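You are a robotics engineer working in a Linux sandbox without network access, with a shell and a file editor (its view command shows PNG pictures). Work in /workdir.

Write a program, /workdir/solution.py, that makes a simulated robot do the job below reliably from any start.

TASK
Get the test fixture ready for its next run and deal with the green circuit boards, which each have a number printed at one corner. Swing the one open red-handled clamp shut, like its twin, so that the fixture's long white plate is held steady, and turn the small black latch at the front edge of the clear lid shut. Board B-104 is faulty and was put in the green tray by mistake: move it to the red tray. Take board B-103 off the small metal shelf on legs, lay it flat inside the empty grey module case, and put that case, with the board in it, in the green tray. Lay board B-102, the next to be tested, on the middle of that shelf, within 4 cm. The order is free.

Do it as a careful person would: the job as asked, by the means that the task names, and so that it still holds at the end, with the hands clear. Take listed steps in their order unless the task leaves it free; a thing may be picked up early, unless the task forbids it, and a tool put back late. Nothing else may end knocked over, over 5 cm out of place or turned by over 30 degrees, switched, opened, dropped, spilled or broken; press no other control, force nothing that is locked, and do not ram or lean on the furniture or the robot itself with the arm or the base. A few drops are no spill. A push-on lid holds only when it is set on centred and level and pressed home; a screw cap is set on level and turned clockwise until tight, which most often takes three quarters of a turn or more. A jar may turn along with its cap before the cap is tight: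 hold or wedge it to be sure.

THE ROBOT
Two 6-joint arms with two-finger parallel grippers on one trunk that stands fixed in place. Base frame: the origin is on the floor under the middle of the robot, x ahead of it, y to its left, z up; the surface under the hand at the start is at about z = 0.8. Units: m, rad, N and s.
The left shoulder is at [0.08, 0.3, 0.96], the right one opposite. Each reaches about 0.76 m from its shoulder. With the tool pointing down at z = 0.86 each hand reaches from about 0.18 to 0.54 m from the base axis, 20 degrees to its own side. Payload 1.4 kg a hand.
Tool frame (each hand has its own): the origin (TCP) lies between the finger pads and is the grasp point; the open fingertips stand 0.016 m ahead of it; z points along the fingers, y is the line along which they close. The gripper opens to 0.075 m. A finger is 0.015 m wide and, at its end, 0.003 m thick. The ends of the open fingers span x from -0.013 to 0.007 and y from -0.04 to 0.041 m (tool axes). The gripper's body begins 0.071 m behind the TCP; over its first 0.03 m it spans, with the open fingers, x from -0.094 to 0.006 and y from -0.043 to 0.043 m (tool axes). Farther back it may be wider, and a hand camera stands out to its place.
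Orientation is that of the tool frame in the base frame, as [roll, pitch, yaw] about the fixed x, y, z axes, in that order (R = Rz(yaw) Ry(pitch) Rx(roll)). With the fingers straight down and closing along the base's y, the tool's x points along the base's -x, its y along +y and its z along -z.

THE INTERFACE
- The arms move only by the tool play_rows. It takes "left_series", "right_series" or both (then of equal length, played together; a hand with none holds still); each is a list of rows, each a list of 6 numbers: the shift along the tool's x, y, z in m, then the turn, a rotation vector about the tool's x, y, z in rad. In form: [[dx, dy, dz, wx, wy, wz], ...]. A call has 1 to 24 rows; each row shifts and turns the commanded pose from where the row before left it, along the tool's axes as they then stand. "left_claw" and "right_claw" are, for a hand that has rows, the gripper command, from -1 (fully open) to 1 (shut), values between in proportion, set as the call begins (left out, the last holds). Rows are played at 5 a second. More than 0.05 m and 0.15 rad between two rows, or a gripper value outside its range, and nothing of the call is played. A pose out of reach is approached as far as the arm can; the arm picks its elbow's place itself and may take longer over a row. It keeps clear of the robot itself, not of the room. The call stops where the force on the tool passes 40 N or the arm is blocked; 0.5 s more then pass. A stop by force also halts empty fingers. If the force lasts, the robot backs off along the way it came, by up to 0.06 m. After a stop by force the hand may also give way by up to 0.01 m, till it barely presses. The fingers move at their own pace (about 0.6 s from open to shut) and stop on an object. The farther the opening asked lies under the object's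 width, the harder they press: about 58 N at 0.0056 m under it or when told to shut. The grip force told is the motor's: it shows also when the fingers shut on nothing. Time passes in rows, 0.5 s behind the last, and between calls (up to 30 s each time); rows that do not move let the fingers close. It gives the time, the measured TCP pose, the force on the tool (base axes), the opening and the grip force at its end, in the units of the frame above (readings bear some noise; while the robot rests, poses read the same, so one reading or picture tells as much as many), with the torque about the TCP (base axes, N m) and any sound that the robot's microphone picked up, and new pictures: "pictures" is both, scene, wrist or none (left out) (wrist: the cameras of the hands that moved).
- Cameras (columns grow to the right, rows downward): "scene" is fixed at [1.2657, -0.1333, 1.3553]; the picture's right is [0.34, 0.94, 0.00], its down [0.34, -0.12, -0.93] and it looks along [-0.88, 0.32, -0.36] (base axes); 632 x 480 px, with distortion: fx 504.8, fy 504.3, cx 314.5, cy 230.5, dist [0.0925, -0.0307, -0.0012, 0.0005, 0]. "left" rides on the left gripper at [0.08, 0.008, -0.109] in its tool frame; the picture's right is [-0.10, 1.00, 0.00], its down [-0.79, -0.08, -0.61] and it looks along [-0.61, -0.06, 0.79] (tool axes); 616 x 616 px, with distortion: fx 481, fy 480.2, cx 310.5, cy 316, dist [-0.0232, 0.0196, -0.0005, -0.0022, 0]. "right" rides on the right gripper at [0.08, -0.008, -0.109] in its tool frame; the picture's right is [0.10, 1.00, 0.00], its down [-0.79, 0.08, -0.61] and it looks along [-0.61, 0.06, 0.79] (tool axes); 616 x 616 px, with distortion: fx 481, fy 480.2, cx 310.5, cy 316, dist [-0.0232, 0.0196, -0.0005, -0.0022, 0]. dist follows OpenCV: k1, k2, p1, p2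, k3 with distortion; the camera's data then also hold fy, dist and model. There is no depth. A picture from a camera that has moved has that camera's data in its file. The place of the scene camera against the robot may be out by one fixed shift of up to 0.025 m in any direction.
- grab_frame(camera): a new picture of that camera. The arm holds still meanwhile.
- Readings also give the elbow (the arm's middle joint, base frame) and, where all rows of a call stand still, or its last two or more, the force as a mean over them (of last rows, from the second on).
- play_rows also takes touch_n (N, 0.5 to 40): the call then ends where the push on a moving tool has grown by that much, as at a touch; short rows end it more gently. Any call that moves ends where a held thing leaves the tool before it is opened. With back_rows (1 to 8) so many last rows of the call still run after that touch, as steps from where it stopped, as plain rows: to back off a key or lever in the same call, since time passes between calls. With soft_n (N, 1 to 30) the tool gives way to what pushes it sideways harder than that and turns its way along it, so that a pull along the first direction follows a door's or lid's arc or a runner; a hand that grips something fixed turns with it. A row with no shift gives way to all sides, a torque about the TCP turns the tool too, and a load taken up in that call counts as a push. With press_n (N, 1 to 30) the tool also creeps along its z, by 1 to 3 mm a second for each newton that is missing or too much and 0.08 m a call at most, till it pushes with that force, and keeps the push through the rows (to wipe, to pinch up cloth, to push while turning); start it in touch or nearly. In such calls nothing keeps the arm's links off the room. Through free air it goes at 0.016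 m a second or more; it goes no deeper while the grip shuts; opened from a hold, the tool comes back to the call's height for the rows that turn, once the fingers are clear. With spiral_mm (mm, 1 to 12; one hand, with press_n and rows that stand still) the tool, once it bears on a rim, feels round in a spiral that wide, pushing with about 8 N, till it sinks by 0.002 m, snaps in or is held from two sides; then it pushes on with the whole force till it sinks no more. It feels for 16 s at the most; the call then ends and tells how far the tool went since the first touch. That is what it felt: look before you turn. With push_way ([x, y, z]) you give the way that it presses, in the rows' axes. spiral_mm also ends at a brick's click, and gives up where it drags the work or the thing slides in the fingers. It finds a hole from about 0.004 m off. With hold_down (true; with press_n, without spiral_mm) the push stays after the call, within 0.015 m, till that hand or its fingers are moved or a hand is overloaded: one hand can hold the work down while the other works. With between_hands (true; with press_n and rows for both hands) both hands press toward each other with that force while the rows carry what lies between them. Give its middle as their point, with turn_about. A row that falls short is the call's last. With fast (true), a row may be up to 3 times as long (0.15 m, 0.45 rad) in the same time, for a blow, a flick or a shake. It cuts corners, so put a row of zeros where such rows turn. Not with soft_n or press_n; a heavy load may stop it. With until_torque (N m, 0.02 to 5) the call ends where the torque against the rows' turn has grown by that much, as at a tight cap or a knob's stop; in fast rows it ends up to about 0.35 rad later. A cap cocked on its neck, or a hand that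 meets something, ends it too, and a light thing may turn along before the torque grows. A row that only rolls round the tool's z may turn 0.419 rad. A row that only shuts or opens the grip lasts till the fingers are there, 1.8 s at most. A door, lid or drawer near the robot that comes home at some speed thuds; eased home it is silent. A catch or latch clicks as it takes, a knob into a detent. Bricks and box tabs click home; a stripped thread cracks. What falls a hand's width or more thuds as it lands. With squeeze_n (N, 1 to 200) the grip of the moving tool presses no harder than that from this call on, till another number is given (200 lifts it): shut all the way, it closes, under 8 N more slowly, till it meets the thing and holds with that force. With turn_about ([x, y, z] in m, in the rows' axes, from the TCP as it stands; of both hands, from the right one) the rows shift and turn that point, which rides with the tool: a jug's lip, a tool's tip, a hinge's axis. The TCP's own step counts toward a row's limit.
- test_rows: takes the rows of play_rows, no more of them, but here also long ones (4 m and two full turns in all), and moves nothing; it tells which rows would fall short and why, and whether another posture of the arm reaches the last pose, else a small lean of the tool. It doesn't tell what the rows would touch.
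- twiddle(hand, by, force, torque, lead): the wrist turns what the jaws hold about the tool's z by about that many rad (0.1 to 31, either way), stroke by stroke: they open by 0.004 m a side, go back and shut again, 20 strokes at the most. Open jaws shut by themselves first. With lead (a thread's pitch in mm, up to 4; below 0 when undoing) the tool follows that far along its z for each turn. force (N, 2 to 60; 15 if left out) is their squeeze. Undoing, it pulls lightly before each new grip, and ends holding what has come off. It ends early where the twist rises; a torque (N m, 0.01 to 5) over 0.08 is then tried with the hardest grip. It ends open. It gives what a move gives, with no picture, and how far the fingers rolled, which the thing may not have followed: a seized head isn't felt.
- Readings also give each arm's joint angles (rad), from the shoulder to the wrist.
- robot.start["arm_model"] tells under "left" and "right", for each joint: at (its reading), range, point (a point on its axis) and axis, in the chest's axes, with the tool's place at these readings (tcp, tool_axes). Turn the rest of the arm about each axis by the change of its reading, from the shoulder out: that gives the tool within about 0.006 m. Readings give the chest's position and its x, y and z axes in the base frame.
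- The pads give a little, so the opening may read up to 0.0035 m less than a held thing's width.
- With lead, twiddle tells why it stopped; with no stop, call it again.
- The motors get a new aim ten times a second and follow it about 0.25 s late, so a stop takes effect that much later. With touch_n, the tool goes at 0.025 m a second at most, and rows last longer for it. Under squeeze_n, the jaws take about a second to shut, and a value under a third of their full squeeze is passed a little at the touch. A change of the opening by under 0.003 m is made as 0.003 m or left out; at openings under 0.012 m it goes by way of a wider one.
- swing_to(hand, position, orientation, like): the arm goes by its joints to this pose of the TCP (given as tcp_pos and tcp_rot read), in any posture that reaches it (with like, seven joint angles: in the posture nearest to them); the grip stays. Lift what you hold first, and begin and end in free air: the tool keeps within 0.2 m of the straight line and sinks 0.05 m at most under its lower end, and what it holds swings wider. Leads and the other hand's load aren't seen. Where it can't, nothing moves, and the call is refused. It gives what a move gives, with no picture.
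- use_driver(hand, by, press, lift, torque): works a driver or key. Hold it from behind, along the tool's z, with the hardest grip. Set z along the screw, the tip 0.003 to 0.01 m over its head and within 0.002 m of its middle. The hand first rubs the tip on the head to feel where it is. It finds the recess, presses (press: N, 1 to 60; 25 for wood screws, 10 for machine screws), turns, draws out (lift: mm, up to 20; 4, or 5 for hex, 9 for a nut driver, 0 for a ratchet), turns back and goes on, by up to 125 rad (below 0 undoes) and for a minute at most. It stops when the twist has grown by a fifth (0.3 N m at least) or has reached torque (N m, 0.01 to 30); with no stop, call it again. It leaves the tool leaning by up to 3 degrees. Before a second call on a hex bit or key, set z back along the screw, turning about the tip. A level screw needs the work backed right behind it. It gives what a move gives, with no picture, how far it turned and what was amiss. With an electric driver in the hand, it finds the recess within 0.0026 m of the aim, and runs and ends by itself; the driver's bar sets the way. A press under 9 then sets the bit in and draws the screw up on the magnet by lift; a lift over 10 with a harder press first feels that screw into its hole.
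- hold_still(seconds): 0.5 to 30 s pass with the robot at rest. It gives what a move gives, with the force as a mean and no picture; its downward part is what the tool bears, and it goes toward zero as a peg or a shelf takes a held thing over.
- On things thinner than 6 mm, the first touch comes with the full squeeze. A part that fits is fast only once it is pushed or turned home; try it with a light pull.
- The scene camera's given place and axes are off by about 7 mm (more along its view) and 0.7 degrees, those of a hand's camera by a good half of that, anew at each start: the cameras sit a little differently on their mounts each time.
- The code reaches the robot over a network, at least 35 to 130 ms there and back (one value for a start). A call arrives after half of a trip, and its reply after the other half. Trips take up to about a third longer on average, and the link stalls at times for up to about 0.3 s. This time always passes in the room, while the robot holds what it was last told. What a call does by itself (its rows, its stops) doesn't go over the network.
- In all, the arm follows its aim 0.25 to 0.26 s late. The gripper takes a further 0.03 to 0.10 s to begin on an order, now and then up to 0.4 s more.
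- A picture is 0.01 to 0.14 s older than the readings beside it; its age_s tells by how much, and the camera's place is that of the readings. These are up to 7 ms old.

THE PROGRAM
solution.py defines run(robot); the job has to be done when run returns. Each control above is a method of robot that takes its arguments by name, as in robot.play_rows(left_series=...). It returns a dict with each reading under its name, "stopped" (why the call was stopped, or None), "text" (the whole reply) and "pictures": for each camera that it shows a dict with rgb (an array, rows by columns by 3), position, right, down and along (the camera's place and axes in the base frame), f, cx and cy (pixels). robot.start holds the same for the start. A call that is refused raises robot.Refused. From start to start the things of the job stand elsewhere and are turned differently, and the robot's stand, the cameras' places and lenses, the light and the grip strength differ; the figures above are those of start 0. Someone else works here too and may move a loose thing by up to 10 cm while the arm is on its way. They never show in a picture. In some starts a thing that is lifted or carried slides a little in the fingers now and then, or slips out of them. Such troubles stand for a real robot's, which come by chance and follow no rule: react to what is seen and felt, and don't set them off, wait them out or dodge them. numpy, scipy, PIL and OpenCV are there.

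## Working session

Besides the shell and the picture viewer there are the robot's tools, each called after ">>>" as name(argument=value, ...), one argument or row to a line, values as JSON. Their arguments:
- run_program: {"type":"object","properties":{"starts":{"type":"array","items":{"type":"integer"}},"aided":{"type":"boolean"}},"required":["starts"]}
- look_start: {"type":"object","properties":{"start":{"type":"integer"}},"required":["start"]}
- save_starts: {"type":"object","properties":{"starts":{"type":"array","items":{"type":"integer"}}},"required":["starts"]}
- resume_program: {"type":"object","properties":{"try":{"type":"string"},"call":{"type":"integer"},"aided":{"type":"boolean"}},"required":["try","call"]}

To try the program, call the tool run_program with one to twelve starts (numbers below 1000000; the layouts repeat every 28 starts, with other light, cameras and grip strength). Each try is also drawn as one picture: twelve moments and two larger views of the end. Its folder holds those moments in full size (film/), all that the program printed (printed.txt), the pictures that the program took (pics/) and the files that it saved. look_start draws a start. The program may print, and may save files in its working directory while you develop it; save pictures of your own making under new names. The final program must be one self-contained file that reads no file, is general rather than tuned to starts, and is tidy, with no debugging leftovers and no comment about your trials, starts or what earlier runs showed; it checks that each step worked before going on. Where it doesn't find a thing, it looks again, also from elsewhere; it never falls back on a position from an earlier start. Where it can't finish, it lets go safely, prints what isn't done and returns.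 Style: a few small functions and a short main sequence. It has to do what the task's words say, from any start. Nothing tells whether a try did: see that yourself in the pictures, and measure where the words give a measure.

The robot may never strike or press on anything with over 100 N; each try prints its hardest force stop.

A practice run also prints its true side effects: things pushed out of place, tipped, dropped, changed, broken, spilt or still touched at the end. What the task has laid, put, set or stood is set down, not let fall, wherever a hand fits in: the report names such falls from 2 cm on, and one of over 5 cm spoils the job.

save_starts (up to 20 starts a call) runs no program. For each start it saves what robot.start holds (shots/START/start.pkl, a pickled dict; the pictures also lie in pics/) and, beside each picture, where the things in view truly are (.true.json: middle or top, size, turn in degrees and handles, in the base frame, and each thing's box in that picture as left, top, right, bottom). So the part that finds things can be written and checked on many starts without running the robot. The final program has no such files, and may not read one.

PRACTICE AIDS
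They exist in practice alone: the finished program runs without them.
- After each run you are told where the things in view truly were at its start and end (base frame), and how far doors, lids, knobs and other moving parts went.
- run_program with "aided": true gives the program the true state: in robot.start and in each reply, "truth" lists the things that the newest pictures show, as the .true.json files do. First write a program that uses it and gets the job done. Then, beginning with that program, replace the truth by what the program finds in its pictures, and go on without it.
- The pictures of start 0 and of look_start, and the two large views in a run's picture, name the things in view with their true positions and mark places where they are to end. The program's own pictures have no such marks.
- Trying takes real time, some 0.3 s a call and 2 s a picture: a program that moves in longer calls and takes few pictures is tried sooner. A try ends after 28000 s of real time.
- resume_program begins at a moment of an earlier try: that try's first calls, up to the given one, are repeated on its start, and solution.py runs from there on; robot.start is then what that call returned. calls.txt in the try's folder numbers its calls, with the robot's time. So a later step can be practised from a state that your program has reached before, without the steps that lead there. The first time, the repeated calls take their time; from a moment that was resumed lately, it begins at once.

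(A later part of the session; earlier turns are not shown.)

```bash
cd /workdir; cat src/p2.py; cat src/p0.py
```

```text
from p1 import *

ERRORS = np.array([.01, .02, .02, .04, .04, .04, .01, .005, .005, .005, .02, .002, .002, .002, .003, .007, .007, .007])
BACKLASH = np.array([.002, 0, 0, 0, .0014, 0])
FRICTION, FRICTION_PER_M = np.array([.0035, .002, .006, .003, .005, .005]), np.array([0, .02, 0, 0, 0, 0])


class Arm:
    """One arm: its kinematics, corrected by the errors found so far, and its moves.

    Joints: azimuth, three pitches, wrist yaw, roll. Errors: joint offsets, base shift and turn, hand shift, camera turn.
    """

    def __init__(self, robot, side):
        self.robot, self.side, self.errors, self.lag = robot, side, np.zeros(len(ERRORS)), np.zeros(6)
        self.held, self.clicks = None, 0
        model, chest, real = robot.start["arm_model"][side], robot.start["chest position"], [0, 1, 3, 4, 5, 6]
        p, axis = np.array(model["point"])[real] + chest, np.array(model["axis"])[real]
        s = np.sign(axis[0, 2])
        self.sign, self.zero = np.array([s, 1, 1, 1, s, s]), np.array([0, 0, 0, 0, np.pi / 2, 0])
        self.limits = np.sort((np.array(model["range"])[real] - self.zero[:, None]) * self.sign[:, None])
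        wrist, q = p[5] + axis[5] * ((p[4] - p[5]) @ axis[5]), self.angles(model["at"])
        self.base = np.r_[p[0, :2], p[1, 2]]
        self.length = [norm(b - a) for a, b in zip([self.base, *p[1:4]], [*p[1:4], wrist])]
        self.bend = q[1] + q[2] - np.arccos((p[3, 2] - p[2, 2]) / self.length[2])
        self.hand = shift(*np.array(model["tool_axes"]) @ (np.add(model["tcp"], chest) - wrist))
        self.q = self.angles(robot.start[side + "_joint angles"])
        self.read(robot.start)
        data = robot.start["pictures"][side]
        axes = Rotation.from_matrix(np.c_[data["right"], data["down"], data["along"]])
        self.mount = inv(self.tool()) @ pose(data["position"], axes.as_rotvec())

    def angles(self, reading):
        return (np.array(reading)[[0, 1, 3, 4, 5, 6]] - self.zero) * self.sign

    def read(self, reply):
        motors = self.angles(reply[self.side + "_joint angles"])
        self.q, self.gap = np.clip(self.q, motors - BACKLASH, motors + BACKLASH), reply[self.side + "_finger_gap"]

    def frames(self, q, errors=None):
        """Frames of elbow, wrist pitch, wrist centre and tool at these joint readings."""
        errors, (l0, l1, l2, l3) = self.errors if errors is None else errors, self.length
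        q = np.moveaxis(q + errors[..., :6], -1, 0)
        shoulder = pose(self.base + errors[..., 6:9], errors[..., 9:12]) @ turn(2, q[0]) @ shift(x=l0) @ turn(1, q[1])
        elbow = shoulder @ shift(z=l1) @ turn(1, q[2] - self.bend)
        pitch = elbow @ shift(z=l2) @ turn(1, q[3] + self.bend)
        wrist = pitch @ shift(z=l3) @ turn(0, q[4])
        return elbow, pitch, wrist, wrist @ turn(2, q[5]) @ self.hand @ pose(errors[..., 12:15])

    def tool(self):
        return self.frames(self.q)[-1]

    def lens(self, errors=None):
        """The camera in the tool's frame."""
        return pose(rot=(self.errors if errors is None else errors)[..., 15:]) @ self.mount

    def camera(self, q, errors=None):
        return self.frames(q, errors)[-1] @ self.lens(errors)

    def solve(self, T):
        """Joint readings for tool pose(s), and the reach in m that is left (below zero: can't be reached)."""
        l0, l1, l2, l3 = self.length
        T = inv(pose(self.base + self.errors[6:9], self.errors[9:12])) @ T @ inv(self.hand @ pose(self.errors[12:15]))
        w = T[..., :3, 3]
        azimuth = np.arctan2(w[..., 1], w[..., 0])
        R = turn(2, -azimuth) @ T
        pitch = np.arctan2(R[..., 0, 2], R[..., 2, 2]) % (2 * np.pi)
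        r, z = np.hypot(w[..., 0], w[..., 1]) - l0 - l3 * np.sin(pitch), w[..., 2] - l3 * np.cos(pitch)
        d = np.hypot(r, z)
        elbow = np.arccos(np.clip((d * d - l1 * l1 - l2 * l2) / (2 * l1 * l2), -1, 1))
        upper = np.arctan2(r, z) - np.arctan2(l2 * np.sin(elbow), l1 + l2 * np.cos(elbow))
        q = np.stack([azimuth, upper, elbow + self.bend, pitch - upper - elbow - self.bend,
                      -np.arcsin(np.clip(R[..., 1, 2], -1, 1)), np.arctan2(R[..., 1, 0], R[..., 1, 1])], -1) - self.errors[:6]
        play = np.minimum(q - self.limits[:, 0], self.limits[:, 1] - q).min(-1)
        return q, np.minimum(l1 + l2 - d, 0.1 * play)

    def between(self, A, B, step=0.03):
        """Poses from A to B, on an arc about the shoulder and turning evenly."""
        ends = np.array([A, B])[:, :3, 3] - self.base
        ends = np.c_[np.arctan2(ends[:, 1], ends[:, 0]), np.hypot(ends[:, 0], ends[:, 1]), ends[:, 2]]
        start = turn(2, -ends[0, 0]) @ A
        rot, way = six(inv(start) @ turn(2, -ends[1, 0]) @ B)[3:], ends[1] - ends[0]
        rows = int(max(norm(way * (ends[:, 1].max(), 1, 1)), 0.25 * (norm(rot) + abs(way[0]))) / step) + 1
        t = np.arange(1, rows + 1)[:, None] / rows
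        azimuth, r, z = (ends[0] + t * way).T
        return at(self.base + np.c_[r * np.cos(azimuth), r * np.sin(azimuth), z], turn(2, azimuth) @ start @ pose(rot=t * rot))

    def play(self, rows, **options):
        try:
            reply = self.robot.play_rows(**{self.side + "_series": np.asarray(rows).tolist()}, **options)
        except self.robot.Refused as refusal:
            raise Trouble(refusal)
        self.read(reply)
        self.clicks += "click" in reply["text"]
        return reply

    def follow(self, poses, **options):
        """Move through the poses, each joint aimed ahead by as much as its friction holds it back."""
        def ahead(lag, dq):
            return np.where(abs(dq) > 0.004 / len(path), np.sign(dq) * np.maximum(band, lag * np.sign(dq)), lag)

        for first in range(0, len(poses), 22):
            path = np.vstack([self.q, self.solve(poses[first:first + 22])[0]])
            friction = FRICTION + FRICTION_PER_M * norm(poses[first:first + 22][-1, :2, 3] - self.base[:2])
            band = BACKLASH + friction * (1 if len(path) > 2 else 0.65)
            aims = path + list(accumulate(np.diff(path, axis=0), ahead, initial=self.lag))
            rows = six(inv(self.frames(aims[:-1], 0 * ERRORS)[-1]) @ self.frames(aims[1:], 0 * ERRORS)[-1])
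            parts = np.maximum(norm(rows[:, :3], axis=1) / 0.049, norm(rows[:, 3:], axis=1) / 0.149)
            stopped = self.play(np.vstack([rows / np.maximum(parts, 1)[:, None], np.zeros((2, 6))]), **options)["stopped"]
            self.lag = np.clip(aims[-1] - self.q, -friction - 0.007, friction + 0.007) * (not stopped)
            if stopped:
                raise Trouble(stopped)

    def go(self, T, step=0.03, **options):
        self.follow(self.between(self.tool(), T, step), **options)

    def settle(self, T, tolerance, tries=4):
        """Go slowly to T and correct for what friction leaves; returns how far off the tool stays."""
        for _ in range(tries):
            self.go(T, 0.006)
            note("settle", (self.tool() - T)[:3, 3] * 1000, six(inv(T) @ self.tool())[3:] / DEG)  #DEV
            if alike(self.tool(), T, tolerance, 0.015):
                break
        return norm((self.tool() - T)[:3, 3])

    def open_to(self, gap):
        """Open or shut the fingers; a gap of zero grips."""
        if abs(gap - self.gap) > 0.002:
            self.play(np.zeros((5, 6)), **{self.side + "_claw": float(np.clip(1 - gap / 0.0375, -1, 1))})

    def picture(self):
        return Picture(self.robot.grab_frame(camera=self.side)["pictures"][self.side], self)

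    def find_fingertips(self, pics):
        """Shift the camera's mount so that the open fingertips lie where the pictures show them."""
        brightest, seen = np.max([pic.rgb.mean(2) for pic in pics], 0), []
        tips = apply(inv(self.mount), [(0.006, side * (self.gap / 2 + 0.0015), 0.016) for side in (-1, 1)])
        for u, v in pics[0].project(tips).astype(int):
            window = brightest[v - 45:v + 70, u - 45:u + 45]
            dark = window < (np.percentile(window[-20:], 10) + np.median(window[:20])) / 2
            labels = cv2.connectedComponents(dark.astype(np.uint8))[1]
            rows, columns = np.nonzero(labels == np.bincount(labels[-1], dark[-1]).argmax())
            top = rows < rows.min() + 6
            seen.append((u - 45 + columns[top].mean(), v - 48.2 + rows[top].mean()))
        fit = least_squares(lambda t: (pics[0].project(tips - t) - seen).ravel(), np.zeros(3))
        if np.abs(fit.fun).max() < 3 and norm(fit.x) < 0.025:
            self.mount = self.mount @ shift(*fit.x)
        for pic in pics:
            pic.mask_hand()
from collections import Counter, namedtuple
from contextlib import suppress
from functools import cache
from itertools import accumulate, product

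import cv2
import numpy as np
from scipy.optimize import least_squares
from scipy.sparse.csgraph import dijkstra
from scipy.spatial.transform import Rotation

inv = np.linalg.inv
norm = np.linalg.norm
DEG = np.pi / 180


class Trouble(Exception):
    """A step didn't work out; it may be tried again."""


def pose(xyz=(0, 0, 0), rot=None):
    """Homogeneous transform(s) from position(s) and rotation vector(s)."""
    xyz, rot = np.broadcast_arrays(np.asarray(xyz, float), np.zeros(3) if rot is None else rot)
    T = np.zeros(xyz.shape[:-1] + (4, 4))
    T[..., :3, :3] = Rotation.from_rotvec(rot.reshape(-1, 3).copy()).as_matrix().reshape(xyz.shape + (3,))
    T[..., :3, 3], T[..., 3, 3] = xyz, 1
    return T


def turn(axis, angle):
    """Turn(s) about the x, y or z axis (0, 1, 2)."""
    i, j = (axis + 1) % 3, (axis + 2) % 3
    T = np.tile(np.eye(4), np.shape(angle) + (1, 1))
    T[..., i, i] = T[..., j, j] = np.cos(angle)
    T[..., j, i], T[..., i, j] = np.sin(angle), -np.sin(angle)
    return T


def shift(x=0., y=0., z=0.):
    T = np.eye(4)
    T[:3, 3] = x, y, z
    return T


def six(T):
    """Position and rotation vector of a transform."""
    rot = Rotation.from_matrix(T[..., :3, :3].reshape(-1, 3, 3)).as_rotvec()
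    return np.concatenate([T[..., :3, 3], rot.reshape(T.shape[:-2] + (3,))], -1)


def apply(T, points):
    return np.asarray(points, float) @ np.swapaxes(T[..., :3, :3], -1, -2) + (T[..., None, :3, 3] if T.ndim > 2 else T[:3, 3])


def aim(azimuth, tilt, roll=0.):
    """Tool orientation: leaning from straight down by tilt toward azimuth, rolled about the fingers."""
    return turn(2, azimuth) @ turn(1, np.pi - np.asarray(tilt)) @ turn(2, roll)


def at(xyz, T):
    T = np.array(T)
    T[..., :3, 3] = xyz
    return T
```

```bash
cd /workdir; cat src/p4.py src/p5.py src/p8.py
```

```text
from p3 import *

ROOM = [(-500, 2000, -2000, 2000, 0, 800), (-200, 165, -700, 700, 800, 878), (-30, 107, -67, 67, 800, 1700),
        (0, 139, 230, 370, 800, 1020), (0, 139, -370, -230, 800, 1020)]
UNEXPLORED = [(480, 2000, -2000, 2000, 800, 1000), (0, 2000, -2000, 2000, 800, 830)]
STATION = [(-64, 64, -64, 64, -30, 0), *[(x - 8, x + 8, y - 8, y + 8, -161, 0) for x in (-48, 48) for y in (-48, 48)],
           (85, 400, -640, 218, -161, -81), (100, 300, -414, 108, -161, -31), (82, 120, -259, -149, -81, -11),
           (170, 400, -344, 41, -81, 39), (-88, 33, 129, 211, -161, -137), (-100, 30, 241, 341, -161, -126),
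           (-105, -75, 265, 295, -161, -76), (-120, 75, 361, 680, -161, -96), (-105, -55, 395, 445, -161, -71),
           (35, 70, 361, 680, -161, 0), (200, 290, 311, 420, -161, 9), (-50, 150, 680, 850, -161, 200),
           (-345, -205, 535, 850, -161, -135), (-95, 15, -555, -445, -161, -147), (-70, 110, -800, -620, -161, -135)]
LEVER_BOXES = {"clamp": (178, 202, 105, 215, -81, 35), "latch": (62, 94, -304, -256, -81, -15)}
MARGIN = 0.012


def finger_points(gap):
    """Points (x, y, z in mm, and a radius of zero) on the fingers."""
    return [(x, side * (500 * gap + y), z, 0) for side in (-1, 1) for z in (16, 12, 8, 4, 0, -5, -12, -20, -30, -45)
            for x in np.linspace(6, np.interp(z, (-60, -30, 16), (-94, -40, -6)), 3) for y in (0, np.interp(z, (-60, 16), (25, 3)))]


def hand_spheres(arm, gap):
    """Spheres (x, y, z, radius in mm) that cover the fingers, the gripper and its camera."""
    plate = [(x, y * max(500 * gap + 14, 27), -72, 19) for x in np.linspace(-84, -4, 4) for y in np.linspace(-1, 1, 5)]
    return finger_points(gap) + plate + [(-44, 0, z, 37) for z in (-105, -135, -165)] + [(*1000 * arm.mount[:3, 3], 24), (50, 0, -109, 18), (15, 0, -109, 25)]


def arm_spheres(arm, q, gap):
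    """Centres and radii of spheres that cover the arm from the elbow on, at joint readings q."""
    elbow, pitch, wrist, tool = arm.frames(q)
    parts = [(elbow, [(0, 0, z, 48) for z in np.linspace(0, 1000 * arm.length[2], 7)]), (pitch, [(0, 0, 0, 55)]),
             (wrist, [(x, 0, 0, 42) for x in (0, -40, -72)]), (tool, hand_spheres(arm, gap))]
    centres = np.concatenate([apply(frame, np.array(spheres)[:, :3] / 1000) for frame, spheres in parts], -2)
    return centres, np.concatenate([np.array(spheres)[:, 3] / 1000 for _, spheres in parts])


class Obstacles:
    """Groups of boxes, each group in a frame of its own."""

    def __init__(self, groups):
        self.groups = [(inv(frame), np.array(boxes, np.float32).reshape(-1, 3, 2)) for frame, boxes in groups]

    def distance(self, points):
        """From each point to the nearest box; below zero inside one."""
        nearest = np.full(points.shape[:-1], 1, np.float32)
        for frame, boxes in self.groups:
            local = (frame[:3, :3] @ points.reshape(-1, 3).T + frame[:3, 3:]).astype(np.float32)
            for box in boxes:
                out = np.maximum(box[:, :1] - local, local - box[:, 1:])
                distance = np.sqrt((np.maximum(out, 0) ** 2).sum(0)) + np.minimum(out.max(0), 0)
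                nearest = np.minimum(nearest, distance.reshape(nearest.shape))
        return nearest

    def room(self, arm, poses, gap, load=None, spare=0.):
        """How far the arm and its load stay from everything at each tool pose, less a spare for all but the fingers; -1 out of reach."""
        q, reach = arm.solve(poses)
        room, reached = np.full(reach.shape, -1.), reach > -0.003
        if reached.any():
            centres, radii = arm_spheres(arm, q[reached], gap)
            room[reached] = (self.distance(centres) - radii - spare * (radii > 0)).min(-1)
            if load:
                room[reached] = np.minimum(room[reached], self.distance(apply(poses[reached] @ load.pose, load.shape.ends[:, 0])).min(-1))
        return room


def bearing(arm, point):
    return np.arctan2(point[..., 1] - arm.base[1], point[..., 0] - arm.base[0])


def waypoints(arm, T):
    """Poses drawn back and raised from T; a load stays as level as it is."""
    radial = bearing(arm, T[:3, 3])
    turns = [T, turn(2, radial - np.arctan2(-T[0, 1], T[1, 1])) @ T] + ([] if arm.held else [aim(radial, 0.3), aim(radial, 0.8)])
    return [at(T[:3, 3] + (-back * np.cos(radial), -back * np.sin(radial), up), R)
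            for R in turns for back in (-0.06, 0, 0.05, 0.11, 0.2) for up in (0, 0.03, 0.07, 0.13, 0.2)]


def route(arm, goal, obstacles):
    """The legs of a free way to the goal, or None; a load is carried low."""
    def room(poses):
        return obstacles.room(arm, poses, arm.gap, arm.held)

    def free(poses):
        allowed = room(ends) - 0.002 + 0.2 * norm(poses[:, None, :3, 3] - ends[:, :3, 3], axis=2)
        return (room(poses) > np.clip(allowed.min(1), -0.5, MARGIN)).all()

    ends = np.array([arm.tool(), goal])
    nodes = np.array(waypoints(arm, ends[0]) + waypoints(arm, goal))
    nodes = np.concatenate([ends, nodes[room(nodes) > MARGIN]])
    features = np.c_[nodes[:, :3, 3], 0.05 * arm.solve(nodes)[0]]
    height = (nodes[:, 2, 3] - TABLE) * (10 if arm.held else 0)
    cost, checked = norm(features[:, None] - features, axis=2) * (1 + height[:, None] + height) + 0.05, set()
    for _ in range(600 if room(ends)[1] > -0.01 else 0):
        length, after = dijkstra(cost, indices=1, return_predecessors=True)
        if np.isinf(length[0]):
            break
        stops = [0]
        while stops[-1] != 1:
            stops.append(after[stops[-1]])
        for leg in set(zip(stops, stops[1:])) - checked:
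            checked.add(leg)
            if not free(arm.between(*nodes[list(leg)], 0.015)):
                cost[leg] = cost[leg[::-1]] = np.inf
        if np.isfinite(cost[stops[:-1], stops[1:]]).all():
            return nodes[stops[1:]]
from p4 import *

SURVEY = [(-15, .16, 1.02, 12), (20, .16, 1.02, 12), (55, .16, 1.02, 12), (55, .2, 1.07, 21), (25, .2, 1.07, 21),
          (-5, .2, 1.07, 21), (0, .22, 1.12, 31), (35, .22, 1.12, 31), (30, .35, 1.18, 40), (0, .35, 1.18, 40)]
TRAY_FLOOR = shift(z=0.0034)


def polar(arm, inward, r, z, tilt):
    azimuth = -np.sign(arm.base[1]) * inward * DEG
    return at((arm.base[0] + r * np.cos(azimuth), arm.base[1] + r * np.sin(azimuth), z), aim(azimuth, tilt * DEG))


def home(arm):
    return polar(arm, -35, 0.2, 1.03, 15)


def best_view(arm, point, distance, obstacles, aside=0.):
    """The cost of the best tool pose that has the point in clear sight, and that pose."""
    swing, tilt, far = (grid.ravel() for grid in np.meshgrid(np.arange(-90, 91, 15) * DEG, np.arange(0, 61, 10) * DEG, (0.85, 1, 1.2, 1.45)))
    poses = at(point, aim(bearing(arm, point) + swing, tilt)) @ pose(-apply(arm.lens(), np.outer(far * distance, (0, -0.28, 1))))
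    sight = (poses @ arm.lens())[:, :3, 3] - point
    cost = 3 * abs(far - 1) + 0.5 * (swing - aside) ** 2 + 2 * tilt ** 2
    clear = obstacles.distance(point + sight[:, None] * np.linspace(0.3, 1, 8)[:, None]).min(1) > 0.025
    cost[~clear | (obstacles.room(arm, poses, arm.gap) < 2 * MARGIN) | (arm.solve(poses)[1] < 0.005)] = np.inf
    return cost.min(), poses[cost.argmin()]


class World:
    """What is known of the things around the robot, and the arms that move among them."""

    def __init__(self, robot):
        self.arms, self.things = [Arm(robot, side) for side in ("left", "right")], {}
        self.sightings, self.seen, self.busy, self.drift = [], {}, self.arms, np.zeros(3)
        self.pic, self.chance = None, np.random.default_rng(0)

    def station(self):
        """The frame of the fixed things: the shelf's, shifted by what a hand finds at the fixture."""
        return pose(self.drift) @ self.things["shelf"].pose

    def obstacles(self, arm, without=None):
        """All that the arm must keep clear of, while the other arm is at home."""
        other, = (other for other in self.arms if other is not arm)
        fixed = STATION + [box for name, box in LEVER_BOXES.items() if name != without]
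        station = (self.station(), fixed) if "shelf" in self.things else (np.eye(4), UNEXPLORED)
        parked = pose(other.base, (0, 0, bearing(other, home(other)[:3, 3]))), [(-130, 290, -70, 70, 40, 400)]
        return Obstacles([(frame, np.divide(boxes, 1000)) for frame, boxes in ((np.eye(4), ROOM), station, parked)]
                         + [(thing.pose, thing.shape.boxes) for name, thing in self.things.items() if name != without])

    def travel(self, arm, goal):
        """Send the other arm home, then take this one to the goal."""
        for mover, target in [(other, home(other)) for other in self.busy if other is not arm] + [(arm, goal)]:
            legs = route(mover, target, self.obstacles(mover))
            if legs is None:
                raise Trouble("no free way")
            for leg in legs:
                mover.go(leg)
        self.busy = [arm]

    def look_round(self, shifted=0.):
        """A round of pictures by both hands."""
        pics = []
        for arm in self.arms:
            arm.open_to(0.075)
            for inward, *view in SURVEY:
                self.travel(arm, polar(arm, inward + shifted, *view))
                pics.append(arm.picture())
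        return pics

    def views(self, arm, things, sides):
        """Pictures from each side of whichever of the things the arm sees best."""
        for aside in sides:
            cost, view = min((best_view(arm, thing.pose[:3, 3], 0.3, self.obstacles(arm), aside) for thing in things), key=lambda v: v[0])
            if np.isfinite(cost):
                self.travel(arm, view)
                yield arm.picture()

    def calibrate_on_shelf(self, arm):
        """Make sure of an arm's calibration near the fixture."""
        shelf, self.drift = self.things["shelf"], np.zeros(3)
        for pic in self.views(arm, [shelf], (-0.6, 0.6)):
            guess = inv(pic.camera()) @ shelf.pose
            fits = [fit_near(pic, shelf, self.things.values()), *search(pic, SHELF, SHELF_TOP, [WIDE])]
            fits = [fit._replace(pose=SHELF.nearest_twin(fit.pose, guess)) for fit in fits if fit.score > 0.45]
            self.sightings += [sighting(pic, shelf, fit) for fit in fits if alike(fit.pose, guess, 0.05, 0.15)][:1]
            note("shelf view", *fits, *[(pic.camera() @ fit.pose - shelf.pose)[:3, 3] * 1000 for fit in fits])  #DEV
            calibrate(self.sightings, (100, 30, 10, 4, 3))

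    def survey(self, shifted):
        """Calibrate the arms and find the things of the job."""
        pics, things = self.look_round(shifted), {}
        for arm in self.arms:
            arm.find_fingertips([pic for pic in pics if pic.arm is arm])
        sightings = calibrate_on_boards(pics)
        for arm in self.arms[::-1] if sightings else ():
            pics += self.views(arm, {s.thing for s in sightings}, (0, -0.7, 0.7)[:max(0, 6 - sum(s.arm is arm for s in sightings))])
        self.sightings = calibrate_on_boards(pics)
        for name, shape, z in (("shelf", SHELF, SHELF_TOP), ("green tray", GREEN_TRAY, TABLE), ("red tray", RED_TRAY, TABLE), ("case", CASE, TABLE)):
            places = locate(pics, shape, z)
            if not places:
                raise Trouble(f"the {name} was not found")
            things[name] = Thing(shape, shape.nearest_twin(places[0], np.eye(4)))
        things["B-104"], things["B-103"] = Thing(BOARD, things["green tray"].pose @ TRAY_FLOOR), Thing(BOARD, things["shelf"].pose)
        loose = [s.thing.pose for s in self.sightings if not alike(s.thing.pose, things["B-104"].pose, 0.1, 4)]
        if not loose:
            raise Trouble("B-102 was not found")
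        self.things = {**things, "B-102": Thing(BOARD, levelled(min(loose, key=lambda T: norm(T[:2, 3])), TABLE))}

    def look(self, arm, wanted=None):
        """Take a picture and learn from it; returns whether it shows the wanted thing, which is also sought around its last place."""
        self.pic = pic = arm.picture()
        things = list(self.things.values())
        if arm.held and not arm.held.grip.edge_on:
            fit = fit_held(pic)
            note("held", fit, *([] if fit.pose is None else [(arm.lens() @ fit.pose - arm.held.pose)[:3, 3] * 1000]))  #DEV
            arm.held.pose = arm.lens() @ fit.pose if fit.score else arm.held.pose
        fits = {name: (best_fit if name == wanted else fit_near)(pic, thing, things) for name, thing in self.things.items()}
        fits = {name: fit for name, fit in fits.items() if fit.score > 0.4 and fit.share > 0.3 or fit.score and name == wanted}
        self.sightings += [sighting(pic, self.things[name], fit) for name, fit in fits.items()
                           if alike(pic.camera() @ fit.pose, self.things[name].pose, 0.02, 0.1)]
        calibrate(self.sightings, (10, 4, 3))
        self.seen = {name: levelled(pic.camera() @ fit.pose, TABLE if self.things[name].shape.rough else None) for name, fit in fits.items()}
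        if wanted in fits and not alike(self.seen[wanted], self.things[wanted].pose, 0.004, 0.04):
            note("MOVED", wanted, (self.seen[wanted] - self.things[wanted].pose)[:3, 3] * 1000)  #DEV
            self.things[wanted] = Thing(self.things[wanted].shape, self.seen[wanted], 0.003)
            self.sightings.append(sighting(pic, self.things[wanted], fits[wanted]))
        report(self, pic, fits, wanted)  #DEV
        return wanted in fits

    def look_about(self, name):
        """Try for a good look at a thing, at its last place and then round about it."""
        thing = self.things[name]
        for x, y, aside in (0, 0, 0), (0, 0, 0.7), (-.08, 0, 0), (.08, 0, 0), (0, -.1, -0.4), (0, .1, 0.4):
            point, distance = thing.pose[:3, 3] + (x, y, 0), 0.19 + 1.7 * thing.shape.half[0]
            views = {arm: best_view(arm, point, distance, self.obstacles(arm), aside) for arm in self.arms}
            arm = min(views, key=lambda arm: views[arm][0] - 0.3 * (arm in self.busy))
            if np.isfinite(views[arm][0]):
                self.travel(arm, views[arm][1])
                if self.look(arm, name):
                    return True
        return False

    def find(self, name):
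        """Get a good look at a thing, searching the whole table if it isn't near its last place."""
        lost = self.things[name]
        if self.look_about(name):
            return
        others = [thing for thing in self.things.values() if thing is not lost]
        places = locate(self.look_round(self.chance.uniform(-10, 10)), lost.shape, TABLE + 0.002, others)
        for place in [T for T in places if unclaimed(T, lost, others) and alike(levelled(lost.pose, TABLE), T, 0.4, 4)][:2]:
            self.things[name] = Thing(lost.shape, place, 0.003)
            if self.look_about(name):
                return
        self.things[name] = lost
        raise Trouble(f"{name} was not found")
from p7 import *


def get_bearings(world):
    for shifted in (0, 9, -9, 4):
        try:
            world.survey(shifted)
            note({n: t.pose[:3, 3] * 1000 for n, t in world.things.items()})  #DEV
            return True
        except Trouble as trouble:
            print(trouble)
    return False


def sort_boards(world):
    """See to B-104, B-103 and the case; what is seen to be in its place stays untouched."""
    world.seen = {}
    rejected, filled = bring(world, "B-104", "red tray", TRAY_FLOOR @ YAWS, 0.03), fill_case(world)
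    return {"B-104 in the red tray": rejected, "B-103 in the case": filled, "the case in the green tray": rejected and filled and stow_case(world)}


def run(robot):
    world = World(robot)
    if not get_bearings(world):
        return print("Not done: the whole job.")
    ready_case(world)
    sort_boards(world)
    done = {f"the {name} shut": shut(world, name) for name in LEVERS}
    done.update(sort_boards(world))
    done["B-102 on the shelf"] = done["B-103 in the case"] and bring(world, "B-102", "shelf", YAWS, 0.02)
    with suppress(Trouble):
        world.travel(world.busy[0], home(world.busy[0]))
    print("All done." if all(done.values()) else "Not done: " + ", ".join(step for step in done if not done[step]) + ".")
```

```bash
cd /workdir; cat src/p6.py; ls runs | tail -30; cat /tmp/g.sh; cat dev/t59.py
```

```text
from p5 import *

Grip = namedtuple("Grip", "pose width cost edge_on")
BOARD_GRIPS = [(10, -3, 4, 90, 45.8, 0), (5, 3.2, 4, 0, 58.2, 1)]
CASE_GRIPS = [(64, 0, 3, 0, 26, 0), (-50.6, 0, 6, 90, 3.2, 0.5)]
YAWS = turn(2, np.arange(0, 360, 15) * DEG)
SEATS = shift(z=0.0018) @ YAWS[::12]


@cache
def grips(shape):
    """Ways to hold the shape, from rows of: fingertips' x, y, z (mm), azimuth (degrees), width (mm), cost.

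    Leaning far gives reach, but then the camera sees the load edge-on and can't tell its pose.
    """
    def clear(grip):
        fingers = apply(grip.pose, np.array(finger_points(opening(grip)))[:, :3] / 1000)
        return Obstacles([(np.eye(4), shape.boxes)]).distance(fingers).min() > 0.0017

    return list(filter(clear, [
        Grip(shift(x / 1000, y / 1000, z / 1000 + 0.006 * abs(np.sin(tilt)) + 0.013 * max(tilt - 0.9, 0)) @ aim(azimuth * DEG + flip, tilt) @ shift(z=-0.016),
             width / 1000, cost + (tilt / 0.6) ** 2, tilt > 45 * DEG)
        for x, y, z, azimuth, width, cost in (BOARD_GRIPS if shape is BOARD else CASE_GRIPS)
        for flip in (0, np.pi) for tilt in np.arange(-20, 71, 10) * DEG]))


def walled(support):
    return support not in (None, "shelf")


def opening(grip):
    return grip.width + 0.014


def hover(T):
    return shift(z=0.03) @ T @ shift(z=-0.02)


def effort(arm, poses, gap, obstacles, slack=0.):
    """How awkward each tool pose is, coming from above; infinite where the hand can't get there."""
    reach = np.minimum(arm.solve(poses)[1], arm.solve(hover(poses))[1]) + slack
    cost, fine = np.full(reach.shape, np.inf), reach > 0.003
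    fine[fine] = obstacles.room(arm, poses[fine], gap) + slack > 0.001
    room = obstacles.room(arm, hover(poses[fine]), gap) + slack
    cost[fine] = np.where(room > 0.004, 0.02 / reach[fine] + 0.01 / np.clip(room, 0.004, 0.03), np.inf)
    return cost


def efforts(world, shape, places, without=None):
    """The effort for each arm, grip and place of the shape."""
    return np.array([[effort(arm, places @ grip.pose, opening(grip), obstacles) + grip.cost / 2 for grip in grips(shape)]
                     for arm, obstacles in ((arm, world.obstacles(arm, without)) for arm in world.arms)])


def spots(world, name, shape):
    """Free places to put a thing down for a while: on the table near both arms or, for a board, on the empty shelf."""
    others = [thing for other, thing in world.things.items() if other not in (name, "shelf")]
    taken = Obstacles([(thing.pose, np.c_[thing.shape.boxes.min((0, 2)), thing.shape.boxes.max((0, 2))]) for thing in others]
                      + [(world.station(), np.divide(STATION, 1000))])
    places = np.array([shift(x, y, TABLE) @ yaw for x in np.arange(0.24, 0.45, 0.04) for y in np.arange(-0.32, 0.33, 0.04) for yaw in YAWS[::2]])
    places = list(places[taken.distance(apply(places, shape.ends[:, 0])).min(1) > 0.015])
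    if shape is BOARD and all(thing.height < SHELF_TOP - 0.02 for thing in others):
        places += [levelled(world.station()) @ shift(-0.022, y) @ yaw for y in (-0.02, 0.02) for yaw in YAWS[::2]]
    return np.array(places)


def plan(world, name, support, goals, failed):
    """The arm and grip for the next move of a thing, unlike those that failed, and the spots to go by if it can't go straight to a goal."""
    thing = world.things[name]
    start, end = efforts(world, thing.shape, thing.pose[None])[..., 0], efforts(world, thing.shape, goals, name).min(-1)
    end[:, [grip.edge_on and walled(support) for grip in grips(thing.shape)]] = np.inf
    for arm, bad in failed:
        start[world.arms.index(arm)] += [0.7 * alike(grip.pose, bad.pose, 0.01, 0.2) + 0.5 * (grip is bad) for grip in grips(thing.shape)]
    rest = end
    if (start + end).min() > 6:
        places = spots(world, name, thing.shape)
        middle = efforts(world, thing.shape, places, name)
        detour = 0.5 + 1.5 * sum(norm(places[:, :3, 3] - T[:3, 3], axis=1) for T in (thing.pose, goals[0]))
        for _ in range(2):
            via = middle + detour + (middle + rest[..., None]).min((0, 1))
            rest = np.minimum(end, via.min(-1))
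    best = np.unravel_index((start + rest).argmin(), start.shape)
    plan.dbg = [start[best], rest[best], end[best]]  #DEV
    if np.isinf(start[best] + rest[best]):
        raise Trouble("no grip leads to its goal")
    return world.arms[best[0]], grips(thing.shape)[best[1]], places[via[best] < rest[best] + 0.3] if rest[best] < end[best] else None


class Load:
    """A thing in the hand, and its pose in the tool's frame."""

    def __init__(self, name, shape, where, grip):
        self.name, self.shape, self.grip = name, shape, grip
        self.pose = self.pinched(where)

    def pinched(self, T):
        """The pose next to T in which the thing sits centred and square between the pads."""
        return pose(*(six(T @ self.grip.pose) * (1, 0, 1, 0, 1, 0)).reshape(2, 3)) @ inv(self.grip.pose)


def grips_well(arm, grip):
    return max(grip.width - 0.0045, 0.0008) < arm.gap < grip.width + 0.002


def lift(arm):
    start = arm.tool()
    arm.follow(np.concatenate([arm.between(start, shift(z=0.02) @ start, 0.007), arm.between(shift(z=0.02) @ start, hover(start), 0.01)]))


def pick(world, arm, name, grip):
    """Take a thing up, from where a last look shows it."""
    arm.open_to(opening(grip))
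    world.travel(arm, hover(world.things[name].pose @ grip.pose))
    if not (world.look(arm, name) and alike(hover(world.seen[name] @ grip.pose), arm.tool(), 0.02, 0.2)):
        raise Trouble("it is no longer where it was")
    where = world.seen[name]
    arm.settle(shift(z=0.02) @ where @ grip.pose, 0.002)
    if arm.settle(where @ grip.pose, 0.0015, 2) > 0.005:
        raise Trouble("the fingers don't get down beside it")
    arm.open_to(0)
    note("gripped", arm.gap * 1000, grip.width * 1000)  #DEV
    if not grips_well(arm, grip):
        arm.open_to(opening(grip))
        raise Trouble("the grip missed")
    arm.held = Load(name, world.things.pop(name).shape, inv(arm.tool()) @ where, grip)
    lift(arm)
    world.look(arm)


def easiest(world, arm, goals):
    """The index of the goal for the held thing that the hand gets to best."""
    poses = goals @ inv(arm.held.pose)
    cost = effort(arm, poses, opening(arm.held.grip), world.obstacles(arm), 0.004)
    if np.isinf(cost.min()):
        raise Trouble("the goal is out of reach with this grip")
    return (cost + 0.1 * norm(arm.solve(poses)[0] - arm.q, axis=1)).argmin()


def sight_past_load(world, arm, support, near):
    """Look at the support from beside the pose near, where the load hides the least of it."""
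    def worth(T):
        seen = edges_in_view(world.pic, thing.shape, inv(T @ arm.lens()) @ thing.pose, blockers(world.pic, []))
        return min(seen[lengthwise].mean(), seen[~lengthwise].mean()) - norm((T - near)[:3, 3] * (1, 1, 3))

    thing, steps = world.things[support], (-0.06, -0.03, 0, 0.03, 0.06)
    lengthwise, poses = np.ptp(thing.shape.ends[..., 0], axis=1) > 0, pose(list(product(steps, steps, (0, 0.03, 0.06)))) @ near
    poses = poses[(world.obstacles(arm).room(arm, poses, arm.gap, arm.held) > MARGIN) & (arm.solve(poses)[1] > 0.003)]
    for view in sorted([near, *poses], key=worth)[::-4][:3]:
        note("vantage", (view - near)[:3, 3] * 1000, worth(view))  #DEV
        world.travel(arm, view)
        if world.look(arm, support):
            return
    raise Trouble(f"the {support} is no longer where it was")


def release(world, arm, z=None):
    held, arm.held = arm.held, None
    world.things[held.name] = Thing(held.shape, levelled(arm.tool() @ held.pose, z), 0.003)
    arm.open_to(opening(held.grip))
    lift(arm)
    world.look(arm, held.name)


def lower(world, arm, target):
    """Lower the load by short steps, which the joints follow best; returns how high above its target it comes to rest."""
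    for height in (0.025, 0.02, 0.016, 0.012, 0.006, -0.001):
        if height > 0.015:
            world.look(arm)
        arm.go(shift(z=height) @ target(), 0.006)
        note("lower", height, (arm.tool() - target())[:3, 3] * 1000, six(inv(target()) @ arm.tool())[3:] / DEG)  #DEV
        above = (arm.tool() - target())[2, 3]
        if above > height + 0.004 and height < 0.015:
            break
    return above


def place(world, arm, support, places):
    """Set the held thing down at one of the places, which are given in its support's frame (None: the base frame)."""
    def goals():
        return levelled(world.things[support].pose) @ places if support else places

    def target():
        return goals()[goal] @ inv(arm.held.pose)

    for _ in range(5):
        goal = easiest(world, arm, goals())
        if walled(support):
            sight_past_load(world, arm, support, hover(target()))
            goal = easiest(world, arm, goals())
        world.travel(arm, hover(target()))
        if lower(world, arm, target) < (0.006 if support == "case" else 0.013):
            return release(world, arm)
        lift(arm)
    raise Trouble("it doesn't go down into its place")


def recover(world):
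    """After a trouble: note where a lost load fell, lift the hands clear, and set down what is still held."""
    world.seen = {}
    for arm in world.busy:
        if arm.held and not grips_well(arm, arm.held.grip):
            over_shelf = SHELF.half[0] > abs((inv(world.station()) @ arm.tool() @ arm.held.pose)[:2, 3]).max()
            release(world, arm, SHELF_TOP if over_shelf else TABLE)
        if world.obstacles(arm).room(arm, arm.tool()[None], arm.gap, arm.held)[0] < MARGIN:
            lift(arm)
        if arm.held:
            world.look(arm)
            place(world, arm, None, spots(world, arm.held.name, arm.held.shape))


def bring(world, name, support, places, tolerance):
    """Bring a thing to one of the places in its support's frame (None: the base frame), unless it is seen there."""
    troubled, failed = False, []
    for _ in range(14):
        try:
            if troubled:
                recover(world)
            for wanted in (support, name):
                if wanted and wanted not in world.seen:
                    world.find(wanted)
            goals = world.things[support].pose @ places if support else places
            off = six(inv(goals) @ world.things[name].pose)
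            if ((norm(off[:, :2], axis=1) < tolerance) & (abs(off[:, 2]) < 0.004) & (abs(off[:, 5]) < 0.2)).any():
                return True
            arm, grip, between = plan(world, name, support, goals, failed[1:])
            failed.append((arm, grip))
            note("PLAN", name, arm.side, grip.width, np.arccos(-grip.pose[2, 2]) / DEG, between is not None, np.hstack(plan.dbg))  #DEV
            pick(world, arm, name, grip)
            place(world, arm, *((support, places) if between is None else (None, between)))
            troubled, failed = False, []
        except Trouble as trouble:
            print(f"{name}: {trouble}")
            troubled = True
    put_down_here(world)
    return False


def put_down_here(world):
    """The last resort for what a hand still holds: lower it until it touches, and let go."""
    for arm in (arm for arm in world.arms if arm.held):
        with suppress(Trouble):
            arm.go(shift(z=TABLE - (arm.tool() @ arm.held.pose)[2, 3]) @ arm.tool(), 0.005, touch_n=12)
        with suppress(Trouble):
            release(world, arm)


def ready_case(world):
    """Move the empty case to where a board goes in well, if it doesn't lie so."""
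    with suppress(Trouble):
        world.find("case")
    now = efforts(world, BOARD, world.things["case"].pose @ SEATS).min()
    note("case ease", now)  #DEV
    if now > 1.35:
        places = spots(world, "case", CASE)
        ease = np.min([efforts(world, BOARD, places @ seat, "case")[:, [grip.width < 0.05 for grip in grips(BOARD)]] for seat in SEATS], (0, 1, 2))
        ease += 1.5 * norm(places[:, :3, 3] - world.things["case"].pose[:3, 3], axis=1)
        bring(world, "case", None, places[ease < ease.min() + 0.15], 0.02)


def fill_case(world):
    return bring(world, "B-103", "case", SEATS, 0.005)


def stow_case(world):
    """Put the case in the green tray, with the board as a part of it on the way."""
    seat = inv(world.things["case"].pose) @ world.things.pop("B-103").pose
    world.things["case"].shape = FULL_CASE
    stowed = bring(world, "case", "green tray", TRAY_FLOOR @ YAWS[[0, 1, 2, 10, 11, 12, 13, 14, 22, 23]] @ shift(-0.006), 0.025)
    world.things["case"].shape, world.things["B-103"] = CASE, Thing(BOARD, world.things["case"].pose @ seat, 0.003)
    return stowed
015_start17
015_start8
016_start0
016_start4
017_start28
017_start36
017_start38
017_start41
017_start45
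017_start53
018_start53
018_start61
018_start70
018_start74
018_start75
018_start82
019_start70
020_start0
021_start118
021_start121
021_start127
021_start128
021_start132
021_start133
022_start115
022_start132
022_start134
022_start135
022_start136
022_start139
g(){ grep -E "$4" /workdir/runs/$1/notes.txt | sed 's/  */ /g; s/\[ /[/g' | cut -c1-${5:-150} | awk -F'[][]' -v a=$2 -v b=$3 '{n=($2+0>0 && $0 !~ /^>>>/)?$2+0:n} n>=a && n<=b'; }
from show import *
from p7 import *
np.set_printoptions(precision=3,suppress=True,linewidth=200)
D=getlog('022_start132'); L=D['log']
class W(World):
    def __init__(s,arms,things): s.arms,s.things,s.drift=arms,things,np.zeros(3)
pic,_,l=restore(D,55); arm=pic.arm; prev=[k for k in L[:55] if 'things' in k][-1]['things']
w=W([arm,Arm(Fake(D['start']),'right')],{n:Thing(SHAPES[s],T) for n,(s,T) in prev.items()})
lever=Lever(w,'clamp'); w.drift=(l['lever'][1]-lever.frame)[:3,3]
print(arm.limits.T, arm.errors, arm.length, arm.bend)
turned=aim(bearing(arm,lever.frame[:3,3])+12*DEG,78*DEG,-105*DEG)
P=lever.pushing(arm,turned,np.linspace(1,0,8))[0]
for T in [*P,*[lever.behind(arm,turned,0,g) for g in (-.004,-.008,-.014)]]: print(*arm.solve(T),T[:3,3])
```

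```bash
cd /workdir; grep -nE "lever|stroke|lean|push option|clamp|latch|settle" runs/022_start132/notes.txt | sed 's/  */ /g; s/\[ /[/g' | cut -c1-170 | awk 'f||/push option/{f=1;print}' | head -70; ./py dev/t59.py
```

```text
88:[142] push option left 0.82 [12. 78. -105.] [22.1 18.2 5.2] [5.9 32.8 26.2] [4.9 1.9 0. ]
89:[142] push option right 22.5 [-24. 84. 0.] [-75.1 -65.3 -40.3] [-99. -99. -99.] [25.1 22.9 16.2]
92:[150] lever clamp 0.692 58 [-0.7 -2.2 -1.4] #54 TRUE 58.0 err [6.1 -4.5 -1.7]
93:[150] push option left 2.41 [12. 78. -105.] [11. 4.9 2.3] [5.6 32.6 24.4] [4.9 1.9 11. ]
94:[154] lever clamp 0.52 58 [-0.8 -4.4 -6.6] #55 TRUE 58.0 err [5.3 -8.9 -8.2]
95:[154] push option left 2.13 [12. 78. -105.] [10.8 4.9 2.3] [5.6 30.2 20.3] [4.8 1.8 11. ]
96:[156] settle [0.6 0.3 -3.7] [-0.1 0.1 -0.3]
97:[157] settle [0.2 0.7 -1.8] [0.7 -0. -0.1]
98:[158] stroke [9.8 0.9 -0.7] 0
99:[159] stroke [5.3 -1.3 -0.6] 0
100:[160] stroke [14.2 -5.1 0.3] 0
101:[161] stroke [28.8 2.4 -0.6] 0
102:[162] stroke [15.1 1.5 -2.2] 0
103:[163] stroke [1.4 2.2 -1.8] 0
104:[164] stroke [5.4 1.1 -0. ] 0
105:[165] stroke [8.1 1.8 0.1] 0
106:[166] lean [-2.2 1.5 -0.1] 0 [-1.1 -0.9 -6.2] 0
107:[167] lean [14.6 -0.6 -1. ] 0.639 [-2.1 -1.8 -7.9] 0
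108:[168] lean [-75.7 1.4 -5.1] 0.639 [2.1 1.9 3.6] 0
109:[169] lean [13.6 -0.2 -4. ] 0.864 [-0. 1. 1.8] 0
110:[170] lean [-48. -0.8 -3.7] 1.65 [2.2 1.7 3.9] 0
111:[171] lean [33.5 -0.1 -4.1] 1.72 [0.3 1. 1.4] 0
112:[172] lean [-48.2 0.5 -3.6] 1.72 [1.6 2.1 5.1] 0
113:[173] lean [7.7 0.6 -2.5] 1.72 [0.4 -1.2 -1.8] 0
114:[174] lean [-48.4 -1. -3.2] 2.67 [2.7 0.4 3.4] 0
115:[175] settle [-0.3 -2. -21.1] [-2.1 -0.7 0.6]
116:[176] settle [-1.9 0.9 -15.9] [-1.5 -0.6 0.4]
117:[177] settle [1.7 -0.5 -29.8] [-2. -0.3 0.5]
118:[178] settle [-0.5 2.1 -11.2] [-1. -0.6 0.3]
119:[180] lever clamp 0.00169 42 [0.2 -0.4 0. ] #56 TRUE 25.0 err [5.5 -9.2 -8.2]
120:>>> clamp: it is not to be seen
121:[180] push option left 2.13 [12. 78. -105.] [10.8 4.9 2.3] [5.6 30.2 20.3] [4.8 1.8 11. ]
122:[180] push option right 22.7 [-24. 84. 0.] [-73.2 -63.1 -38.4] [-99. -99. -99.] [25. 22.7 16. ]
125:[186] lever clamp 0.682 24 [2.8 0.6 0.2] #59 TRUE 25.0 err [9.4 -1. 0.2]
126:[186] push option left 1.82 [-12. 96. 45.] [7.5 4. 3.7] [23.4 27.7 14.5] [1.4 2.5 7.6]
127:[188] lever clamp 0.567 26 [-0.1 -1.8 -8.4] #60 TRUE 25.0 err [9.4 -2.8 -8.3]
128:[188] push option left 1.69 [-12. 96. 45.] [7.6 4. 3.7] [21.8 29. 14.6] [1.4 2.4 7.8]
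129:[190] settle [1.3 -2.1 -30.9] [2. 1.6 -0.8]
130:[191] settle [-1.2 0.1 4.1] [-0.6 -0.4 0.2]
131:[192] settle [1. -0.8 8.1] [-0.6 -0.5 0.2]
132:[193] settle [-1. -0.6 6.1] [-0.4 -0.5 0.2]
133:[194] stroke [-1.7 -0.3 1.1] 0
134:[195] stroke [10.1 -0.5 -0.2] 0
135:[196] stroke [-2.2 3.8 -0.5] 0
136:[197] stroke [-3.2 0.5 -1. ] 0
137:[198] stroke [1.9 2.1 -0.2] 0
138:[199] lean [-4.2 1. -0.6] 0 [-0.8 0.7 -0.1] 0
139:[200] lean [-6.5 1.8 -0.4] 0 [0.6 -1.6 -5.4] 0
140:[201] lean [6.1 0.1 -2.1] 0 [0. 5. 11.7] 0
141:[202] lean [25.6 2.2 0.4] 0 [-3.7 -2.7 -10.9] 0
142:[203] lean [-10.7 0.3 -1.8] 0 [-1.2 1.4 6.9] 0
143:[204] lean [-3.2 2.2 0.5] 0 [-0.5 -2.7 -7.9] 0
144:[205] lean [-4.1 1.8 -1.7] 0 [0.5 2.6 7.9] 0
145:[206] lean [2.5 1.1 0.1] 0 [-0.6 -3.2 -7.1] 0
146:[207] lean [-2.8 0.3 -0.3] 0 [1.8 3.5 9.6] 0
147:[208] settle [-0.6 -1. 16. ] [-0.9 -0.5 0.5]
148:[209] settle [0.3 -0.4 5.4] [-0.5 -0.6 0.3]
149:[210] settle [-1.7 1.3 -3.6] [0.6 0.5 -0.1]
150:[211] settle [1.6 0.7 -2.1] [0.4 0.4 -0.1]
151:[213] lever clamp 0.000536 -2 [0.1 0.2 0.3] #61 TRUE 9.9 err [9.4 -2.6 -8. ]
152:>>> clamp: it is not to be seen
153:[213] push option left 1.69 [-12. 96. 45.] [7.6 4. 3.7] [21.8 29. 14.6] [1.4 2.4 7.8]
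154:[213] push option right 22.6 [-24. 84. 0.] [-68.3 -57.3 -44.6] [-99. -99. -99.] [21.3 19.4 16. ]
157:[219] lever clamp 0.639 10 [-0.7 0.5 -11.7] #64 TRUE 9.9 err [6. -1.1 -11.8]
158:[219] push option left 1.21 [-12. 96. 60.] [7.6 4. 3.9] [26.2 25.2 22.3] [1.2 1.2 3.5]
159:[221] lever clamp 0.611 10 [4.5 -2.2 3.9] #65 TRUE 9.9 err [10.5 -3.3 -7.9]
160:[221] push option left 2.68 [-12. 96. 60.] [4. 3.8 3.7] [25.7 26.1 23.5] [2.5 6.2 8.5]
161:[223] settle [-0.5 -1.4 -45.1] [3.9 2. -1. ]
162:[224] settle [-2.5 -1.6 10.3] [-1.2 -0.9 0.1]
163:[225] settle [0.8 -0.6 1.6] [-0.3 0.2 -0.1]
[[-3.019 -1.536  0.035 -1.536 -1.536 -2.059]
 [ 2.583  2.059  3.054  1.536  1.536  2.059]] [ 0.     0.024 -0.016 -0.08   0.013 -0.007 -0.016 -0.     0.001  0.001 -0.012  0.     0.001  0.001 -0.004 -0.002 -0.006 -0.001] [np.float64(0.020000249998437525), np.float64(0.2639925377733242), np.float64(0.25221574098378563), np.float64(0.0739615462274663)] 0.2401969011636791
[-0.208  1.355  0.665 -0.156 -0.081 -1.844] 0.010749066217026537 [0.783 0.111 0.924]
[-0.217  1.347  0.639 -0.121 -0.089 -1.846] 0.00944355453539536 [0.783 0.106 0.935]
[-0.228  1.348  0.598 -0.081 -0.1   -1.848] 0.007521821390149119 [0.783 0.099 0.944]
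[-0.242  1.361  0.535 -0.032 -0.114 -1.851] 0.005026528814959463 [0.783 0.09  0.953]
[-0.259  1.363  0.503 -0.001 -0.13  -1.855] 0.003926389087601678 [0.781 0.08  0.96 ]
[-0.276  1.355  0.498  0.012 -0.148 -1.859] 0.00378196467317482 [0.778 0.07  0.965]
[-0.294  1.351  0.492  0.023 -0.165 -1.863] 0.0036001337309368164 [0.775 0.06  0.969]
[-0.312  1.361  0.463  0.043 -0.182 -1.867] 0.0027691577061803585 [0.773 0.049 0.971]
[-0.318  1.387  0.409  0.071 -0.188 -1.868] 0.0015111731113529592 [0.773 0.045 0.971]
[-0.324  1.433  0.316  0.119 -0.195 -1.87 ] 0.00022928653775633467 [0.773 0.041 0.971]
[-0.334  1.463  0.256  0.149 -0.204 -1.872] -0.0017380296324362998 [0.773 0.035 0.971]
```

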